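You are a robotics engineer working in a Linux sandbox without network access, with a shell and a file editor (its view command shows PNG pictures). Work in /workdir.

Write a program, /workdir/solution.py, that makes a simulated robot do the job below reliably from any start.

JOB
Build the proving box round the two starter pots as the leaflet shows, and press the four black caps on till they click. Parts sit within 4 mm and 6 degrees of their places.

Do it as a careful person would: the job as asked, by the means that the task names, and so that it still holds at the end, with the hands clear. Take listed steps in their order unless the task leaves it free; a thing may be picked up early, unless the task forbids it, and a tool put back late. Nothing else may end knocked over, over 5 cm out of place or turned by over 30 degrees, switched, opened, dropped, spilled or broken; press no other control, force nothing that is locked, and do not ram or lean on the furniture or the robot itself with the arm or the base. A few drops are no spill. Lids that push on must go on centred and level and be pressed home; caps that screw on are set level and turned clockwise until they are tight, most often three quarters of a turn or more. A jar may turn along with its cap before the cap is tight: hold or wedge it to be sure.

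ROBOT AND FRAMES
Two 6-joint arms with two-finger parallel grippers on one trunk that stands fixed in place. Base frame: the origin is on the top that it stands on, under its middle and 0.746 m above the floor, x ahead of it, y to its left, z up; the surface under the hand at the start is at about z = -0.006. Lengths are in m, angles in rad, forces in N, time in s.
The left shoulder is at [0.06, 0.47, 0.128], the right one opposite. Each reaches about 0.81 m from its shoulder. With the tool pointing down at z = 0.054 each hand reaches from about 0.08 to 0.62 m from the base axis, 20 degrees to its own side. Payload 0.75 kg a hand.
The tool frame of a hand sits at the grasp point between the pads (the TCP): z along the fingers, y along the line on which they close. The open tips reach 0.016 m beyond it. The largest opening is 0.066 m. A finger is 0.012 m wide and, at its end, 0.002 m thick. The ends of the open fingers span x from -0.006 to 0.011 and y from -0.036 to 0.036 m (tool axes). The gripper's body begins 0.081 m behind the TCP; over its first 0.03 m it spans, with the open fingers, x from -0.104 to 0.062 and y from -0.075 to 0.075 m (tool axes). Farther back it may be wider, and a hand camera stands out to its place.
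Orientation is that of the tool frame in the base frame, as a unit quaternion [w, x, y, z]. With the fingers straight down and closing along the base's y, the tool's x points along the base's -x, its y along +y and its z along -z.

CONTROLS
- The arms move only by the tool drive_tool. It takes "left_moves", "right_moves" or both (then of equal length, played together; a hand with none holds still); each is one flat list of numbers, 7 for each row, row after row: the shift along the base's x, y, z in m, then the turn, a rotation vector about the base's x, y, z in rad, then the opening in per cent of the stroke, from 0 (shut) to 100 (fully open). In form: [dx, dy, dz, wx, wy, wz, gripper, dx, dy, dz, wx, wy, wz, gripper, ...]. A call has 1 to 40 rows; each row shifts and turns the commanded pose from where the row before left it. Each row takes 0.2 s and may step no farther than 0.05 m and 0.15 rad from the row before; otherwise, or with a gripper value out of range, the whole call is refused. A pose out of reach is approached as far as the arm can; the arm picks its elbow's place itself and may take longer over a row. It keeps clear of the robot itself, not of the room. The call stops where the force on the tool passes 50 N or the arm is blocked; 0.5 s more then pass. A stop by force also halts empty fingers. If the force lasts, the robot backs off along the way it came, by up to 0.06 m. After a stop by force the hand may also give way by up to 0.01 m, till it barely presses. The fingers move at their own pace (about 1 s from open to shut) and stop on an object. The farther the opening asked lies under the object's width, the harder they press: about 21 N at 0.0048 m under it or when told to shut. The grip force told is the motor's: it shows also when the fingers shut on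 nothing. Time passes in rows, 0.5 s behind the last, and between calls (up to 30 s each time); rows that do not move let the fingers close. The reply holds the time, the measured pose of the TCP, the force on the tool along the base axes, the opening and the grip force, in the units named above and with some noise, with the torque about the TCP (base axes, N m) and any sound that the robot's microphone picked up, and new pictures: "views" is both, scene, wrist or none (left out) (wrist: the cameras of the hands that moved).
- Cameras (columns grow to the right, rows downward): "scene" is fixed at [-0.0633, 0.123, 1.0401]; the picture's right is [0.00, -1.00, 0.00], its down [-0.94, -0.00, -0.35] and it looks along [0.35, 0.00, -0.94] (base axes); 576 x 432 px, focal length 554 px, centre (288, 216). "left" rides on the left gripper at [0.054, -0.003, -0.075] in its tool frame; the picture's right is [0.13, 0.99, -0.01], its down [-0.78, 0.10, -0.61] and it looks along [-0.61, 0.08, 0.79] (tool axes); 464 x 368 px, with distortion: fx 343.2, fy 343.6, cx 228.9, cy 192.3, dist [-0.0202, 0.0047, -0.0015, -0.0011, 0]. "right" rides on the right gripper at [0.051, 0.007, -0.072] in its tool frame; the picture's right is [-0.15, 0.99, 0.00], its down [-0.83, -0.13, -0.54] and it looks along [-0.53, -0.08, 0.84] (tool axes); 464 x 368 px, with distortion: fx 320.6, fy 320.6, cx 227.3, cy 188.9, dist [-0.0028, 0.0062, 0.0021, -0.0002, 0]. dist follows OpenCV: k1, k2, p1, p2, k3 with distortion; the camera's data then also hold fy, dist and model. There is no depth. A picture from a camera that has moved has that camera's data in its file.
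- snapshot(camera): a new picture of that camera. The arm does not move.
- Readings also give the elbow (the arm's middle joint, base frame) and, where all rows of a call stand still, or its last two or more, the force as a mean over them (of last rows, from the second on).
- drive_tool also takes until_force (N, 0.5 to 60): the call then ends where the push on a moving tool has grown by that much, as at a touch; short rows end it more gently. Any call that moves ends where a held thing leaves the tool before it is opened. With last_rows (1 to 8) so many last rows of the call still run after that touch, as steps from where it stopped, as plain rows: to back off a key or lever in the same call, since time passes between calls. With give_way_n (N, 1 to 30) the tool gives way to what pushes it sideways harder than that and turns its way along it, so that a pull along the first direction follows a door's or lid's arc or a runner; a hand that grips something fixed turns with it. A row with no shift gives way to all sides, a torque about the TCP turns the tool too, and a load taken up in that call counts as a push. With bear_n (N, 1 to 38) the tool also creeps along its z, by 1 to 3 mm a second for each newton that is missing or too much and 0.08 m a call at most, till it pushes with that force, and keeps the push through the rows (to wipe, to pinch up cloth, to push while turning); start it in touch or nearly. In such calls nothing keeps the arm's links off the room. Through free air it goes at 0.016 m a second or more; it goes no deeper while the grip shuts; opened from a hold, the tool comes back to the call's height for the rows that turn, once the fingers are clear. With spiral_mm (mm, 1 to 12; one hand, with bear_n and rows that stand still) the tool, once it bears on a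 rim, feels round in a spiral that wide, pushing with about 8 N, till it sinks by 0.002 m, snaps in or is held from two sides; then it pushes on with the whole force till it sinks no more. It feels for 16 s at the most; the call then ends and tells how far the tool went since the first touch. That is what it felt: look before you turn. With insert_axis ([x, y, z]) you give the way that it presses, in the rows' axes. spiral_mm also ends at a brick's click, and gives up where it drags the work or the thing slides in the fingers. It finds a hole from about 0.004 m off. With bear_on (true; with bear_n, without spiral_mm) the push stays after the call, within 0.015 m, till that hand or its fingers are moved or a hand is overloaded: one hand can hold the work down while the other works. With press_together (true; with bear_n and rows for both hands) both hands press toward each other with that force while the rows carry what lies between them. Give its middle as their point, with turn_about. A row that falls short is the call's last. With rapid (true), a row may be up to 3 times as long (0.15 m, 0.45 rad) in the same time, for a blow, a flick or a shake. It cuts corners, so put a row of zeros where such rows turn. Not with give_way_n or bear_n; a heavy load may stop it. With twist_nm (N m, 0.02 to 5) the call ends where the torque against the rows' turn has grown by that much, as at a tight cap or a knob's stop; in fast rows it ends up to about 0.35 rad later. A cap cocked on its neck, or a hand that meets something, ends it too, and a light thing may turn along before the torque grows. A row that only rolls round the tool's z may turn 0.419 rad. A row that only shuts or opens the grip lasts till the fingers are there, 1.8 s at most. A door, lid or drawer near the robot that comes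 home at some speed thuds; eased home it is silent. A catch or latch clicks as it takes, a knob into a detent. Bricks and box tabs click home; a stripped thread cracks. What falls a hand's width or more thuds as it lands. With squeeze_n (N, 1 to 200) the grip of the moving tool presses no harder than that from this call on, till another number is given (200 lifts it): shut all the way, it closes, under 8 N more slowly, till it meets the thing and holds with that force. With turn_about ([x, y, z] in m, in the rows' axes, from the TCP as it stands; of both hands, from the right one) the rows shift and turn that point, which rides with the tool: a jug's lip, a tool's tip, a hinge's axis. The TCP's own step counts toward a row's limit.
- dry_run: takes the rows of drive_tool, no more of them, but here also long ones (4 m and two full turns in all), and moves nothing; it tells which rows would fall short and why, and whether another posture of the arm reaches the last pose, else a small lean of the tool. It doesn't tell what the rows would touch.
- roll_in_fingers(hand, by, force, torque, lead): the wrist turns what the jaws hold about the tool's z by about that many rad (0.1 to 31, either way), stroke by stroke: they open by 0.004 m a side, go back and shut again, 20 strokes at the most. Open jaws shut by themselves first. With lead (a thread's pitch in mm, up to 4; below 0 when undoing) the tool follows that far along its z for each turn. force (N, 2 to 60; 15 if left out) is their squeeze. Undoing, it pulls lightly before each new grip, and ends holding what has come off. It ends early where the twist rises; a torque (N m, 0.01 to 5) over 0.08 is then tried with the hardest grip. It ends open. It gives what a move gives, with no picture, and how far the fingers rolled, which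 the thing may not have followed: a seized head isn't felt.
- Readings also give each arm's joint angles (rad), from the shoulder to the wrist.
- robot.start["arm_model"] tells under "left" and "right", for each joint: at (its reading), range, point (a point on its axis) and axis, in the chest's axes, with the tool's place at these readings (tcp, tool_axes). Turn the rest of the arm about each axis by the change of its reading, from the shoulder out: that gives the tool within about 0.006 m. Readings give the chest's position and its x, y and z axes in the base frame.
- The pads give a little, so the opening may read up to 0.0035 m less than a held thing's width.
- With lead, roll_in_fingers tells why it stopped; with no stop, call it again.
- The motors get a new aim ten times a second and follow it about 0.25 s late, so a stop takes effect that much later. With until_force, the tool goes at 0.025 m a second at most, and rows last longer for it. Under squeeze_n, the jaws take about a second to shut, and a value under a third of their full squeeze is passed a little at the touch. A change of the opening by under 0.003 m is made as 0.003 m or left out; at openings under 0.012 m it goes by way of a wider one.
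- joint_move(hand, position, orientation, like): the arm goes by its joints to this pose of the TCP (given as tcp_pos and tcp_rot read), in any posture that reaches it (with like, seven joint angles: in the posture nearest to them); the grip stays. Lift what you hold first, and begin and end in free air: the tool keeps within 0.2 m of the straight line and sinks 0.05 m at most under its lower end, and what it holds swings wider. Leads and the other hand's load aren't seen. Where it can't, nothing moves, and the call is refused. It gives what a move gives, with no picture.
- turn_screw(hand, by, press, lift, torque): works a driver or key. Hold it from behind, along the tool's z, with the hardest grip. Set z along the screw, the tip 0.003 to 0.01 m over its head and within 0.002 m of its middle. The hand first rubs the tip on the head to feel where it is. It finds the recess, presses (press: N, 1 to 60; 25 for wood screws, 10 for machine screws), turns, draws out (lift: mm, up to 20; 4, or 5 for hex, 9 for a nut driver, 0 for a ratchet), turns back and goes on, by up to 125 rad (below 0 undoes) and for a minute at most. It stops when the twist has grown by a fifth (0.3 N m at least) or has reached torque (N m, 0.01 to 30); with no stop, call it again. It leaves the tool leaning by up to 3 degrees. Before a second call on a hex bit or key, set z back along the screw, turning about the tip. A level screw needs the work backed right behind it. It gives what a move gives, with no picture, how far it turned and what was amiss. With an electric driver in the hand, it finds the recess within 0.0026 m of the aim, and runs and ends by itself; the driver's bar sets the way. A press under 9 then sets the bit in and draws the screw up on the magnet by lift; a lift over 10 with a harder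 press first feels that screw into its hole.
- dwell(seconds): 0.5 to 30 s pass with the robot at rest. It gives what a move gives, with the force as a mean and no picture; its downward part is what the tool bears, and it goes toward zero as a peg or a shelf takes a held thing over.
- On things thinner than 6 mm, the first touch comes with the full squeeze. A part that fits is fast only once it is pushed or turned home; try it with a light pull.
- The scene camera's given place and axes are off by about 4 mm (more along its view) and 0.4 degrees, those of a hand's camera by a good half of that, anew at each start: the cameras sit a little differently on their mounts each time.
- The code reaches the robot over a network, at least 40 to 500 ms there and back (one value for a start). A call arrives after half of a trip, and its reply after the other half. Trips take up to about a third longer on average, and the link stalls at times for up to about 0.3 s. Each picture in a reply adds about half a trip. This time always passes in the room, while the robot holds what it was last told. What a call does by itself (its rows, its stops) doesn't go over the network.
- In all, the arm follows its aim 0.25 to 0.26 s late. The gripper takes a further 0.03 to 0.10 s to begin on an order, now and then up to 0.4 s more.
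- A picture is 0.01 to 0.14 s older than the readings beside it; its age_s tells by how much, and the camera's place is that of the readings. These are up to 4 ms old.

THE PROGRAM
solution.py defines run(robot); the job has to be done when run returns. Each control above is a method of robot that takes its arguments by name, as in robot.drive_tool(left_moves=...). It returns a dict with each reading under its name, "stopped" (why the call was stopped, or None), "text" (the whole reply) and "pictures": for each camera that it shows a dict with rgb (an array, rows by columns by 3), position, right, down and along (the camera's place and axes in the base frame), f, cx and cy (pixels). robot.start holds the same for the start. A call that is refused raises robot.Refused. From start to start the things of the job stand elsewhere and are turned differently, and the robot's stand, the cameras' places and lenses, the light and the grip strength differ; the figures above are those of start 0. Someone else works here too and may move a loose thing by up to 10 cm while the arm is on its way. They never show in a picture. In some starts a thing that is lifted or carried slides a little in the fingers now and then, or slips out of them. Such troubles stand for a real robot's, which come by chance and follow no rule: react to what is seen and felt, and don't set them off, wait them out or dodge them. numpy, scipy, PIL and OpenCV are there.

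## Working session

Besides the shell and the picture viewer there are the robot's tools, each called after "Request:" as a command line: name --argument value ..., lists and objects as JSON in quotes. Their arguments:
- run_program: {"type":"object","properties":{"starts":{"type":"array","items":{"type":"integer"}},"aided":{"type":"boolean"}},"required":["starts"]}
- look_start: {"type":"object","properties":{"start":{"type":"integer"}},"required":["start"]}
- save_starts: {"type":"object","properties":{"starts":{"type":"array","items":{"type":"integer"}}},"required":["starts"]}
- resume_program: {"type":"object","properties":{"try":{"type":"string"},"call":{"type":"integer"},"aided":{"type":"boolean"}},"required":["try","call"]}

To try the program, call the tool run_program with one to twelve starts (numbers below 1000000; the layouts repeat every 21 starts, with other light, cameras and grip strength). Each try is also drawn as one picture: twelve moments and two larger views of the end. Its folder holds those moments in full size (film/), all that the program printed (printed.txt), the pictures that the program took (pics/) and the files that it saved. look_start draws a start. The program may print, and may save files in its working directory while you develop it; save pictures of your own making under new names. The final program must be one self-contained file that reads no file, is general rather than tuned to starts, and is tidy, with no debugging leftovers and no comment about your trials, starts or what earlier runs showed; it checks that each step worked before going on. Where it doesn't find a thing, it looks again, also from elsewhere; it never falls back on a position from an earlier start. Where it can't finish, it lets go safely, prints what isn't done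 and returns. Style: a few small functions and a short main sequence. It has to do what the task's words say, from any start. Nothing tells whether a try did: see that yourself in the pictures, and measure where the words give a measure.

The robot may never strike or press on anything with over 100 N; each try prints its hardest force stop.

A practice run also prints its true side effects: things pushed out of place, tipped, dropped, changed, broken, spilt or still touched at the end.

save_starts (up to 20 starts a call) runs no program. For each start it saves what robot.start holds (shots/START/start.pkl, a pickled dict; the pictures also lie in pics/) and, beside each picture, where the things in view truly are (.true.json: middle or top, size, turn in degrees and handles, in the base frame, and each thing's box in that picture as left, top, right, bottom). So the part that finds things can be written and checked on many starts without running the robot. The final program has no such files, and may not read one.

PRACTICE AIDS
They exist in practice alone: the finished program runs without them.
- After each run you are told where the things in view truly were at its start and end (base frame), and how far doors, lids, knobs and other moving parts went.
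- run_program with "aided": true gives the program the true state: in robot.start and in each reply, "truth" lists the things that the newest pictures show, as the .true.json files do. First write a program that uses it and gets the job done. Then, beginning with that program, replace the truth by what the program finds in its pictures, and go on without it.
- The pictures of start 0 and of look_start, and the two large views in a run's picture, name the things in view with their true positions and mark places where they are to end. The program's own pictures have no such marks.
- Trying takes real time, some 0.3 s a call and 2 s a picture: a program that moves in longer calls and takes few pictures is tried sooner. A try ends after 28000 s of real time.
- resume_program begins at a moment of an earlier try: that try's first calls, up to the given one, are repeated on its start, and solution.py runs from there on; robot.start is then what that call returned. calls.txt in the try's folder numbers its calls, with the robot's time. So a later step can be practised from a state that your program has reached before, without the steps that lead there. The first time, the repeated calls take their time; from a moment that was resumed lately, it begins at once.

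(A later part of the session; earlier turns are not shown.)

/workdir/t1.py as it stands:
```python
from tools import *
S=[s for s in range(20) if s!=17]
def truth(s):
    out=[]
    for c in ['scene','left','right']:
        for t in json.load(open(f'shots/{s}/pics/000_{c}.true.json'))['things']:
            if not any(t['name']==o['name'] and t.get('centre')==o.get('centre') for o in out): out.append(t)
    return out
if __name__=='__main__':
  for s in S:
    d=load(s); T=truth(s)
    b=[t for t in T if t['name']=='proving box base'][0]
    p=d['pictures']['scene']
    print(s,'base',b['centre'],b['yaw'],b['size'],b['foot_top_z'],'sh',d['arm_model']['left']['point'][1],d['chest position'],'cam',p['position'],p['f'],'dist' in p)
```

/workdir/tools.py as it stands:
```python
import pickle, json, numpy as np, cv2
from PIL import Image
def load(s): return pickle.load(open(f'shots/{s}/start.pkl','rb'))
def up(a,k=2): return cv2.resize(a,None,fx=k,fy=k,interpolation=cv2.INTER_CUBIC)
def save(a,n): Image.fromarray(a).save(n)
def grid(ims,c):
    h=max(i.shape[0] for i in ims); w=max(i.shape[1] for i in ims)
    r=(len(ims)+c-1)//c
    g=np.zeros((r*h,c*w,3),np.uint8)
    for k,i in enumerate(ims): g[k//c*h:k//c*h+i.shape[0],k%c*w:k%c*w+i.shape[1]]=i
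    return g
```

```bash
cd /workdir; cat > t2.py <<'E'
from t1 import *
import collections
R=collections.defaultdict(list)
for s in S:
    T=truth(s)
    b=[t for t in T if t['name']=='proving box base'][0]
    a=np.radians(b['yaw']); M=np.array([[np.cos(a),np.sin(a)],[-np.sin(a),np.cos(a)]])
    for t in T:
        if 'centre' not in t: print(t); continue
        q=M@(np.array(t['centre'][:2])-b['centre'][:2])
        R[t['name']].append((s,int(q[0]*1000),int(q[1]*1000),int((t['yaw']-b['yaw']+180)%360-180),t['tilt'],[int(round(1000*x)) for x in t['size']]))
for n,v in R.items():
    print(n, set(tuple(x[5]) for x in v))
    print(' '.join(f'{x[0]}:({x[1]},{x[2]},{x[3]}'+(f',t{x[4]}' if x[4] else '')+')' for x in v))
E
python3 t2.py
```

```text
proving box base {(219, 149, 35), (225, 153, 36), (217, 148, 34), (211, 144, 34), (212, 145, 34), (215, 147, 34), (234, 160, 37), (209, 143, 33), (227, 155, 36), (224, 153, 36), (236, 161, 38), (210, 143, 33), (206, 140, 33)}
0:(0,0,0) 1:(0,0,0) 2:(0,0,0) 3:(0,0,0) 4:(0,0,0) 5:(0,0,0) 6:(0,0,0) 7:(0,0,0) 8:(0,0,0) 9:(0,0,0) 10:(0,0,0) 11:(0,0,0) 12:(0,0,0) 13:(0,0,0) 14:(0,0,0) 15:(0,0,0) 16:(0,0,0) 18:(0,0,0) 19:(0,0,0)
water dish {(99, 51, 17), (103, 54, 18), (99, 52, 17), (106, 55, 18), (107, 56, 18), (95, 50, 16), (96, 50, 16), (93, 49, 16), (98, 51, 17), (102, 53, 17)}
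0:(-334,-120,-46) 1:(-356,-105,22) 2:(-344,-162,172,t13) 3:(-356,-96,22) 4:(-348,-114,1) 5:(-368,-109,-178) 6:(-364,-125,-93) 7:(-376,-164,-44,t9) 8:(-371,-177,160,t8) 9:(-352,-134,-146) 10:(-373,-107,176) 11:(-361,-142,35) 12:(-362,-121,138) 13:(-343,-147,35) 14:(-392,-140,159) 15:(-383,-139,13,t16) 16:(-345,-196,-167) 18:(-340,-158,-64,t7) 19:(-357,-112,-172)
pot shelf {(135, 70, 50), (139, 72, 51), (140, 72, 52), (145, 74, 53), (134, 69, 49), (146, 75, 54), (139, 71, 51), (130, 67, 48), (131, 68, 48), (131, 67, 48), (129, 67, 48), (127, 65, 47), (133, 68, 49)}
0:(-337,-11,0) 1:(-342,-11,0) 2:(-350,-11,0) 3:(-341,-7,0) 4:(-348,-10,0) 5:(-344,-10,0) 6:(-348,-8,0) 7:(-340,-10,0) 8:(-347,-10,0) 9:(-345,-10,0) 10:(-348,-11,0) 11:(-346,-12,0) 12:(-347,-12,0) 13:(-349,-10,0) 14:(-347,-8,0) 15:(-348,-7,0) 16:(-340,-9,0) 18:(-347,-5,0) 19:(-345,-10,0)
rye starter pot {(51, 51, 60), (57, 57, 67), (53, 53, 62), (51, 51, 59), (54, 54, 63), (55, 55, 64), (50, 50, 59), (52, 52, 61), (50, 50, 58)}
0:(-189,-105,0) 1:(-203,-104,0) 2:(-193,-106,0) 3:(-204,-96,0) 4:(-193,-103,0) 5:(-200,-103,0) 6:(-195,-101,0) 7:(-206,-107,0) 8:(-195,-105,0) 9:(-198,-104,0) 11:(-197,-103,0) 12:(-196,-108,0) 13:(-194,-104,0) 14:(-195,-100,0) 15:(-196,-96,0) 16:(-205,-101,0) 18:(-195,-94,0) 19:(-199,-105,0)
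wheat starter pot {(51, 51, 60), (56, 56, 66), (57, 57, 67), (53, 53, 62), (51, 51, 59), (54, 54, 63), (55, 55, 64), (50, 50, 59), (52, 52, 61), (50, 50, 58)}
0:(-188,-11,0) 1:(-203,-11,0) 2:(-193,-10,0) 3:(-203,-7,0) 4:(-193,-10,0) 5:(-200,-10,0) 6:(-195,-8,0) 7:(-205,-10,0) 8:(-196,-10,0) 9:(-199,-10,0) 10:(-196,-11,0) 11:(-197,-11,0) 12:(-196,-11,0) 13:(-193,-11,0) 14:(-195,-9,0) 15:(-196,-8,0) 16:(-205,-10,0) 18:(-194,-6,0) 19:(-198,-10,0)
corner post {(20, 20, 130), (20, 20, 136), (19, 19, 128), (21, 21, 137), (21, 21, 143), (19, 19, 127), (20, 20, 135), (19, 19, 124), (20, 20, 132), (21, 21, 142), (20, 20, 131)}
0:(179,-46,0) 0:(249,-46,90) 0:(319,-46,0) 0:(364,-44,-89) 1:(180,-44,0) 1:(250,-44,90) 1:(319,-43,0) 1:(367,-39,-86) 2:(174,-49,0) 2:(248,-49,90) 2:(321,-48,0) 2:(394,-48,-90) 3:(194,-40,2) 3:(257,-38,92) 3:(321,-35,2) 3:(384,-33,-88) 4:(180,-47,0) 4:(250,-46,90) 4:(320,-47,0) 4:(390,-46,-83) 5:(183,-44,0) 5:(251,-45,90) 5:(318,-44,0) 5:(368,-23,-80) 6:(188,-42,0) 6:(253,-43,90) 6:(317,-43,0) 6:(401,-56,83) 7:(184,-45,0) 7:(252,-44,90) 7:(318,-45,0) 7:(385,-45,-7) 8:(190,-41,0) 8:(254,-42,90) 8:(316,-41,0) 8:(380,-41,-90) 9:(181,-45,0) 9:(250,-44,90) 9:(320,-44,0) 9:(389,-43,9) 10:(176,-48,0) 10:(248,-48,90) 10:(321,-48,0) 10:(393,-47,-90) 11:(186,-41,0) 11:(252,-41,90) 11:(317,-40,0) 11:(383,-40,-90) 12:(186,-43,0) 12:(252,-42,90) 12:(318,-42,0) 12:(385,-41,-90) 13:(183,-45,0) 13:(251,-45,90) 13:(318,-45,0) 13:(386,-45,-90) 14:(180,-46,0) 14:(250,-46,90) 14:(320,-47,0) 14:(377,-27,-88) 15:(186,-44,0) 15:(252,-44,90) 15:(317,-44,0) 15:(382,-45,91) 16:(187,-41,0) 16:(252,-41,90) 16:(317,-41,0) 16:(382,-41,-90) 18:(187,-42,0) 18:(252,-43,90) 18:(318,-43,0) 18:(383,-44,-90) 19:(187,-43,0) 19:(252,-43,90) 19:(317,-43,0) 19:(371,-23,-82)
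window pane {(157, 4, 96), (151, 4, 92), (170, 4, 104), (153, 4, 94), (155, 4, 95), (152, 4, 93), (161, 4, 99), (162, 4, 99), (169, 4, 103), (148, 4, 91), (156, 4, 96), (164, 4, 100), (163, 4, 100), (158, 4, 97)}
0:(234,86,0,t2) 0:(234,148,0,t2) 1:(235,87,0,t2) 1:(234,148,0,t2) 2:(232,89,0,t2) 2:(232,153,0,t2) 3:(240,84,2,t2) 3:(238,140,2,t2) 4:(225,76,-7,t3) 4:(259,141,20,t7) 5:(237,82,0,t2) 5:(237,142,0,t2) 6:(239,79,0,t2) 6:(239,136,0,t2) 7:(237,81,0,t2) 7:(238,140,0,t2) 8:(240,77,0,t2) 8:(241,134,0,t2) 9:(235,85,0,t2) 9:(235,146,0,t2) 10:(233,88,0,t2) 10:(232,152,0,t2) 11:(238,82,0,t2) 11:(237,140,0,t2) 12:(238,82,0,t2) 12:(237,141,0,t2) 13:(237,82,0,t2) 13:(236,142,0,t2) 14:(236,84,0,t2) 14:(237,145,0,t2) 15:(239,78,0,t2) 15:(239,136,0,t2) 16:(238,81,0,t2) 16:(238,138,0,t2) 18:(239,79,0,t2) 18:(239,137,0,t2) 19:(239,79,0,t2) 19:(240,135,0,t2)
end panel {(85, 4, 93), (83, 4, 91), (84, 4, 92), (88, 4, 96), (85, 4, 94), (87, 4, 96), (86, 4, 95), (90, 4, 99), (88, 4, 97), (94, 4, 103), (91, 4, 100), (95, 4, 104)}
0:(198,18,0,t2) 0:(327,19,0,t2) 1:(199,19,0,t2) 1:(327,21,0,t2) 2:(195,18,0,t2) 2:(329,18,0,t2) 3:(209,22,2,t2) 3:(326,26,2,t2) 4:(199,18,0,t2) 4:(328,18,0,t2) 5:(202,18,0,t2) 5:(326,18,0,t2) 6:(206,17,0,t2) 6:(325,16,0,t2) 7:(203,17,0,t2) 7:(326,17,0,t2) 8:(208,17,0,t2) 8:(325,17,0,t2) 9:(200,19,0,t2) 9:(327,20,0,t2) 10:(196,19,0,t2) 10:(329,19,0,t2) 11:(204,19,0,t2) 11:(325,20,0,t2) 12:(203,19,0,t2) 12:(326,19,0,t2) 13:(202,18,0,t2) 13:(326,17,0,t2) 14:(200,18,0,t2) 14:(327,17,0,t2) 15:(205,16,0,t2) 15:(325,16,0,t2) 16:(205,19,0,t2) 16:(325,19,0,t2) 18:(205,17,0,t2) 18:(325,17,0,t2) 19:(206,16,0,t2) 19:(324,16,0,t2)
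proving box lid {(190, 124, 32), (187, 121, 32), (213, 138, 36), (199, 129, 34), (206, 134, 35), (215, 140, 37), (191, 124, 32), (193, 125, 33), (192, 125, 33), (204, 133, 35), (195, 127, 33), (197, 128, 33), (204, 132, 35)}
0:(-274,101,-180) 1:(-285,101,-180) 2:(-285,104,-1) 3:(-265,110,-179) 4:(-284,101,-180) 5:(-284,103,-5) 6:(-284,103,-2) 7:(-284,106,-180) 8:(-294,103,179) 9:(-285,101,-180) 10:(-300,108,179) 11:(-285,100,-180) 12:(-272,113,179) 13:(-276,112,-180) 14:(-284,108,-180) 15:(-284,100,-180) 16:(-292,107,-179) 18:(-284,99,-180) 19:(-280,101,1)
dial thermometer {(33, 33, 57), (31, 31, 55), (30, 30, 53), (31, 31, 54), (30, 30, 52), (32, 32, 56), (34, 34, 60), (33, 33, 58), (31, 31, 53), (32, 32, 55)}
0:(406,88,-44,t92) 1:(417,29,-171,t92) 2:(392,183,-59,t92) 3:(470,132,31,t180) 5:(399,75,-101,t92) 6:(387,60,98,t92) 7:(416,4,-55,t92) 8:(482,185,4,t92) 9:(361,98,-74,t92) 10:(368,180,60,t92) 11:(389,-215,-68,t180) 12:(425,132,-50,t92) 13:(417,141,103,t92) 14:(350,121,-161,t92) 15:(374,163,31,t92) 16:(409,51,-144,t92) 18:(482,99,-151,t180) 19:(364,143,-25,t92)
post cap {(19, 19, 16), (20, 20, 17), (21, 21, 18)}
0:(179,-115,0) 1:(181,-112,0) 2:(175,-120,0) 3:(196,-102,2) 4:(180,-116,0) 4:(250,-115,0) 5:(184,-111,0) 6:(187,-106,0) 7:(184,-111,0) 8:(190,-104,0) 9:(182,-113,0) 10:(176,-119,0) 10:(377,-129,106) 11:(186,-106,0) 12:(186,-108,0) 13:(318,-111,0) 14:(180,-114,0) 15:(186,-107,0) 16:(187,-105,0) 18:(186,-107,0) 19:(187,-106,0)
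```

```bash
cd /workdir; cat > solution.py <<'E'
import numpy as np, pickle
from scipy.spatial.transform import Rotation as Rot
LOG=[]
def q2R(q): return Rot.from_quat([q[1],q[2],q[3],q[0]]).as_matrix()
def Rz(a): return Rot.from_rotvec([0,0,a]).as_matrix()
def Ry(a): return Rot.from_rotvec([0,a,0]).as_matrix()
DOWN=np.diag([-1.,1,-1])
class Arm:
    def __init__(s,robot,n):
        s.r=robot; s.n=n; s.last=robot.start
        s.p=np.array(robot.start[n+'_tcp_pos']); s.R=q2R(robot.start[n+'_tcp_rot']); s.g=100
    def go(s,p,R,views='wrist',**kw):
        d=np.array(p)-s.p; w=Rot.from_matrix(R@s.R.T).as_rotvec()
        n=max(1,int(np.ceil(max(np.linalg.norm(d)/0.03,np.linalg.norm(w)/0.12))))
        rows=[*(d/n),*(w/n),s.g]*n+[0,0,0,0,0,0,s.g]*2
        r=s.r.drive_tool(**{s.n+'_moves':[float(x) for x in rows]},views=views,**kw)
        s.p=np.array(p); s.R=R; s.last=r; LOG.append(r)
        print(len(LOG),s.n,np.round(p,3),'err',np.round(1000*(np.array(r[s.n+'_tcp_pos'])-p),1),np.round(np.degrees(Rot.from_matrix(q2R(r[s.n+'_tcp_rot'])@R.T).as_rotvec()),1),r[s.n+'_ft_force'],r['stopped'])
        return r
def run(robot):
    L=Arm(robot,'left'); Rr=Arm(robot,'right')
    print(robot.start.keys())
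    b=[t for t in robot.start['truth'] if t['name']=='proving box base'][0] if isinstance(robot.start['truth'],list) else None
    print(robot.start['truth'][:2])
    a=np.radians(b['yaw']); c=np.array(b['centre']); c[2]=0
    W=lambda u,v,z: c+Rz(a)@np.array([u,v,z])
    F=Rz(a+np.pi/2)
    Rr.go(W(.33,-.02,.27),F@DOWN)
    for u in (0,-.1,.08):
        for z in (.26,.17):
            r=L.go(W(u,0.06 if u==0 else .1+ (z-.17)*.6,z),F@Ry(-.5)@DOWN)
    print(r['text']); print({k:v for k,v in r.items() if k not in('pictures','text')})
    L.go(W(0,0,.2),F@DOWN)
    L.go(W(0,-.03,.13),F@DOWN)
    L.go(W(0,-.03,.2),F@DOWN)
    L.go(W(-.28,-.06,.2),F@DOWN)
    L.go(W(-.34,-.03,.1),F@DOWN)
    L.go(W(-.28,.06,.12),F@DOWN)
    L.go(W(-.33,-.12,.1),F@DOWN)
    L.go(W(-.2,-.1,.12),F@DOWN)
    L.go(W(-.33,-.12,.3),F@DOWN,views='both')
    Rr.go(W(.28,-.05,.25),F@DOWN)
    Rr.go(W(.2,-.06,.18),F@DOWN)
    Rr.go(W(.33,-.06,.18),F@DOWN)
    Rr.go(W(.39,.06,.18),F@DOWN)
    Rr.go(W(.40,.08,.11),F@DOWN)
    Rr.go(W(.39,.06,.2),F@DOWN)
    Rr.go(W(.24,.07,.18),F@DOWN)
    Rr.go(W(.27,.07,.18),F@Rz(1.5)@DOWN)
    Rr.go(W(.27,-.045,.18),F@Rz(1.5)@DOWN)
    Rr.go(W(.24,-.02,.18),F@Rz(2.8)@DOWN)
    Rr.g=0
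    Rr.go(W(.34,-.02,.18),F@Rz(2.8)@DOWN,views='both')
    pickle.dump(LOG,open('log.pkl','wb'))
E
```

```text
(no output)
```

Request:
run_program --starts '[0]' --aided true

```text
start 0: the program ran to its end; ended at 71 s after 27 calls; force stops 0; side effects: none; picture: runs/002_start0/film.png
truly, at the start (base frame, m): proving box base middle [0.35, 0.163, 0.012], turned -100.0 degrees; water dish middle [0.289, 0.513, 0.013], turned -146.0 degrees; pot shelf middle [0.397, 0.497, 0.03], turned -100.0 degrees; rye starter pot middle [0.279, 0.368, 0.036], turned -100.0 degrees; wheat starter pot middle [0.371, 0.351, 0.036], turned -100.0 degrees; corner post middle [0.273, -0.006, 0.073], turned -100.0 degrees; corner post middle [0.261, -0.075, 0.073], turned -10.0 degrees; corner post middle [0.249, -0.144, 0.073], turned -100.0 degrees; corner post middle [0.243, -0.188, 0.073], turned 171.0 degrees; window pane middle [0.394, -0.083, 0.054], turned -100.0 degrees; end panel middle [0.334, -0.036, 0.054], turned -100.0 degrees; window pane middle [0.455, -0.094, 0.054], turned -100.0 degrees; end panel middle [0.312, -0.163, 0.054], turned -100.0 degrees; proving box lid middle [0.498, 0.416, 0.022], turned 80.0 degrees; dial thermometer middle [0.367, -0.253, 0.021], turned -144.0 degrees; post cap middle [0.205, 0.006, 0.013], turned -100.0 degrees
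truly, at the end (base frame, m): proving box base middle [0.35, 0.163, 0.012], turned -100.0 degrees; water dish middle [0.289, 0.513, 0.013], turned -146.0 degrees; pot shelf middle [0.397, 0.497, 0.03], turned -100.0 degrees; rye starter pot middle [0.279, 0.368, 0.036], turned -100.0 degrees; wheat starter pot middle [0.371, 0.351, 0.036], turned -100.0 degrees; corner post middle [0.273, -0.006, 0.073], turned -100.0 degrees; corner post middle [0.261, -0.075, 0.073], turned -10.0 degrees; corner post middle [0.249, -0.144, 0.073], turned -100.0 degrees; corner post middle [0.243, -0.188, 0.073], turned 171.0 degrees; window pane middle [0.394, -0.083, 0.054], turned -100.0 degrees; end panel middle [0.334, -0.036, 0.054], turned -100.0 degrees; window pane middle [0.455, -0.094, 0.054], turned -100.0 degrees; end panel middle [0.312, -0.163, 0.054], turned -100.0 degrees; proving box lid middle [0.498, 0.416, 0.022], turned 80.0 degrees; post cap middle [0.205, 0.006, 0.013], turned -100.0 degrees; post cap middle [0.193, -0.063, 0.013], turned -100.0 degrees
': [0.455, -0.094, 0.054], 'size': [0.163, 0.004, 0.1], 'yaw': -100.0, 'tilt': 2, 'foot_top_z': [0.004, 0.104]}, {'name': 'end panel', 'centre': [0.312, -0.163, 0.054], 'size': [0.091, 0.004, 0.1], 'yaw': -100.0, 'tilt': 2, 'foot_top_z': [0.004, 0.104]}, {'name': 'proving box lid', 'centre': [0.498, 0.416, 0.022], 'size': [0.206, 0.134, 0.035], 'yaw': 80.0, 'tilt': 0, 'foot_top_z': [0.004, 0.039]}, {'name': 'dial thermometer', 'centre': [0.367, -0.253, 0.021], 'size': [0.033, 0.033, 0.058], 'yaw': -144.0, 'tilt': 92, 'foot_top_z': [0.002, 0.041]}, {'name': 'post cap', 'centre': [0.205, 0.006, 0.013], 'size': [0.021, 0.021, 0.018], 'yaw': -100.0, 'tilt': 0, 'foot_top_z': [0.004, 0.022]}]}
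8 left [0.35  0.163 0.2  ] err [-1.6 -3.8 -5.1] [0.  0.3 0.2] [6.8, -8.5, 1.8] None
9 left [0.32  0.168 0.13 ] err [ 1.4  2.3 -3.6] [0.1 0.3 0.2] [7.6, -6.3, 0.5] None
10 left [0.32  0.168 0.2  ] err [-1.1  3.8 -8.5] [0.8 1.  0.2] [-0.5, 0.9, -4.9] None
11 left [0.34  0.449 0.2  ] err [ 1.7 -1.6  2.5] [-0.9  0.3  0.1] [6.9, -2.2, 2.2] None
12 left [0.379 0.503 0.1  ] err [-2.2 -1.6  7.3] [-0.9 -0.3  0.1] [1.4, -0.7, 3.4] None
13 left [0.458 0.428 0.12 ] err [-5.9  1.1 -1.7] [-1.   0.7 -0.1] [-8.1, 1.2, -1.2] None
14 left [0.289 0.509 0.1  ] err [-0.  -0.1  2.5] [-1.   0.3  0. ] [5.8, -0.1, 1.5] None
15 left [0.286 0.377 0.12 ] err [-6.2  3.1  0.7] [-0.7  0.4  0. ] [-4.9, 3.4, -2.5] None
16 left [0.289 0.509 0.3  ] err [-2.5  0.1  1.5] [-1.1  0.6  0.1] [-3.9, -2.2, -5.3] None
17 right [ 0.252 -0.104  0.25 ] err [-0.8 -3.7  2. ] [-0.4 -0.3  0. ] [-3.5, -8.5, -4.5] None
18 right [ 0.256 -0.024  0.18 ] err [ 0.6 -4.7 -0.4] [-0.5 -0.4 -0.1] [-4.4, -10.2, -3.4] None
19 right [ 0.234 -0.152  0.18 ] err [-0.2  1.5  2.4] [-0.5 -0.4  0. ] [3.2, 7.8, 2.2] None
20 right [ 0.341 -0.231  0.18 ] err [-4.6 -2.   2.8] [-0.  -0.2 -0.1] [-5.3, -4.1, -2.9] None
21 right [ 0.359 -0.245  0.11 ] err [-2.3  1.9  8.4] [ 0.6 -0.9  0.1] [-0.2, 1.3, 2.6] None
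22 right [ 0.341 -0.231  0.2  ] err [-0.9 -3.5 -4.5] [-0.6  0.5 -0.1] [0.7, -0.1, -3.8] None
23 right [ 0.377 -0.086  0.18 ] err [ 0.4 -3.9  1. ] [-0.2 -0.2  0. ] [-7.1, -9.9, -3.1] None
24 right [ 0.372 -0.115  0.18 ] err [-1.3  2.8 -5.5] [-0.5  2.1  0.2] [7.3, 8.9, 2.4] None
25 right [ 0.259 -0.095  0.18 ] err [ 1.3 -0.9 -3.7] [-0.6  1.5  0.2] [5.8, 9.1, 1.8] None
26 right [ 0.289 -0.07   0.18 ] err [-3.9 -2.3  2.3] [-1.8  2.2 -0.1] [-5.2, -9.1, -4.1] None
27 right [ 0.271 -0.168  0.18 ] err [0.2 1.1 0.8] [-1.8  2.2 -0.2] [4.5, 7.1, 1.9] None
```

```bash
cd /workdir; ls runs/002_start0 runs/002_start0/pics | head -90 | tr '\n' ' '; cut -c1-600 runs/002_start0/printed.txt | head -32; head -5 runs/002_start0/calls.txt | cut -c1-300; python3 -c "
from tools import *
L=pickle.load(open('runs/002_start0/log.pkl','rb'))
def im(i,k=2):
    P=L[i-1]['pictures']; c=[c for c in P if c!='scene'][0]; return up(np.ascontiguousarray(P[c]['rgb'][::-1,::-1]),k)
save(grid([im(i,1.5) for i in range(2,8)],2),'pics/a.png')
save(grid([im(i,1.25) for i in (8,9,11,12,13,14)],3),'pics/b.png')
save(grid([im(i,1.25) for i in (17,18,19,21,23,24,25,26,27)],3),'pics/c.png')
"
```

```text
runs/002_start0: calls.txt film film.png log.pkl pics printed.txt solution.py  runs/002_start0/pics: 000_left.json 000_left.png 000_right.json 000_right.png 000_scene.json 000_scene.png 001_right.json 001_right.png 002_left.json 002_left.png 003_left.json 003_left.png 005_left.json 005_left.png 006_left.json 006_left.png 008_left.json 008_left.png 009_left.json 009_left.png 011_left.json 011_left.png 012_left.json 012_left.png 013_left.json 013_left.png 015_left.json 015_left.png 016_left.json 016_left.png 018_left.json 018_left.png 019_left.json 019_left.png 021_left.json 021_left.png 022_left.json 022_left.png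 022_scene.json 022_scene.png 023_right.json 023_right.png 024_right.json 024_right.png 025_right.json 025_right.png 027_right.json 027_right.png 028_right.json 028_right.png 029_right.json 029_right.png 031_right.json 031_right.png 032_right.json 032_right.png 034_right.json 034_right.png 035_right.json 035_right.png 037_right.json 037_right.png 037_scene.json 037_scene.png dict_keys(['stopped', 'text', 'time', 'left_tcp_pos', 'left_tcp_rot', 'left_ft_force', 'left_torque', 'left_finger_gap', 'left_grasp_force', 'left_joint angles', 'left_elbow', 'right_tcp_pos', 'right_tcp_rot', 'right_ft_force', 'right_torque', 'right_finger_gap', 'right_grasp_force', 'right_joint angles', 'right_elbow', 'chest position', 'chest axes', 'truth', 'pictures', 'arm_model'])
[{'name': 'proving box base', 'centre': [0.35, 0.163, 0.012], 'size': [0.227, 0.155, 0.036], 'yaw': -100.0, 'tilt': 0, 'foot_top_z': [-0.006, 0.03]}, {'name': 'water dish', 'centre': [0.289, 0.513, 0.013], 'size': [0.103, 0.054, 0.018], 'yaw': -146.0, 'tilt': 0, 'foot_top_z': [0.004, 0.022]}]
1 right [ 0.273 -0.159  0.27 ] err [3.8 0.9 0.5] [-0.1 -0.2  0.4] [4.9, 7.1, 3.4] None
2 left [0.409 0.153 0.26 ] err [-0.2 -2.6  5. ] [-0.7 -0.  -0.1] [0.7, -1.1, 4.0] None
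3 left [0.409 0.153 0.17 ] err [-1.6 -1.1  4.4] [-0.3 -0.1 -0.6] [0.5, -0.2, 4.5] None
4 left [0.519 0.235 0.26 ] err [-4.6  0.1 -4.2] [-0.2  0.7 -0.1] [-9.7, 5.3, -5.8] None
5 left [0.466 0.244 0.17 ] err [ 0.1  1.5 -6.7] [ 0.2  1.  -0.4] [8.6, -4.9, 1.9] None
6 left [0.488 0.057 0.26 ] err [ 0.5  1.8 -5.1] [ 0.1  0.6 -0. ] [-6.0, 8.1, -5.1] None
7 left [0.435 0.067 0.17 ] err [  0.3   1.  -12.6] [ 1.1  0.9 -0.3] [8.8, -10.8, 0.9] None
time: 17.1
left_tcp_pos: [0.4349, 0.0679, 0.1574]
left_tcp_rot: [0.238, 0.089, 0.967, -0.014]
left_ft_force: [8.8, -10.8, 0.9]
left_mean force: [7.8, -10.15, 1.15]
left_torque: [0.15, 0.12, -0.05]
left_finger_gap: 0.0659
left_grasp_force: 0.1
left_joint angles: [0.939, 0.445, 0.0, 1.255, -0.374, 1.117, 0.864]
left_elbow: [0.1681, 0.322, 0.3728]
right_tcp_pos: [0.2767, -0.1576, 0.2706]
right_tcp_rot: [0.002, 0.084, 0.996, -0.001]
right_ft_force: [5.5, 6.3, 4.3]
right_mean force: [5.5, 6.62, 3.78]
right_torque: [0.04, -0.09, 0.05]
right_finger_gap: 0.0659
right_grasp_force: 0.1
right_joint angles: [0.967, 0.084, 0.0, 1.325, -0.003, 1.733, 1.134]
right_elbow: [0.108, -0.4011, 0.4219]
left joints allow a turn about the tool's z of: [3.84, -2.094]
chest position: [0.0, -0.0, 0.1282]
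chest axes: [[1.0, 0.0, 0.0], [0.0, 1.0, 0.0], [0.0, 0.0, 1.0]]
{'stopped': None, 'time': 17.1, 'left_tcp_pos': [0.4349, 0.0679, 0.1574], 'left_tcp_rot': [0.238, 0.089, 0.967, -0.014], 'left_ft_force': [8.8, -10.8, 0.9], 'left_mean force': [7.8, -10.15, 1.15], 'left_torque': [0.15, 0.12, -0.05], 'left_finger_gap': 0.0659, 'left_grasp_force': 0.1, 'left_joint angles': [0.939, 0.445, 0.0, 1.255, -0.374, 1.117, 0.864], 'left_elbow': [0.1681, 0.322, 0.3728], 'right_tcp_pos': [0.2767, -0.1576, 0.2706], 'right_tcp_rot': [0.002, 0.084, 0.996, -0.001], 'right_ft_force': [5.5, 6.3, 4.3], 'right_mean force': [5.5, 6.62, 3.78], 'right_torque': [0.04, -0.09, 0.05], 'r
1 2.0 s drive_tool
2 4.5 s drive_tool
3 6.7 s drive_tool
4 9.4 s drive_tool
5 11.7 s drive_tool
```

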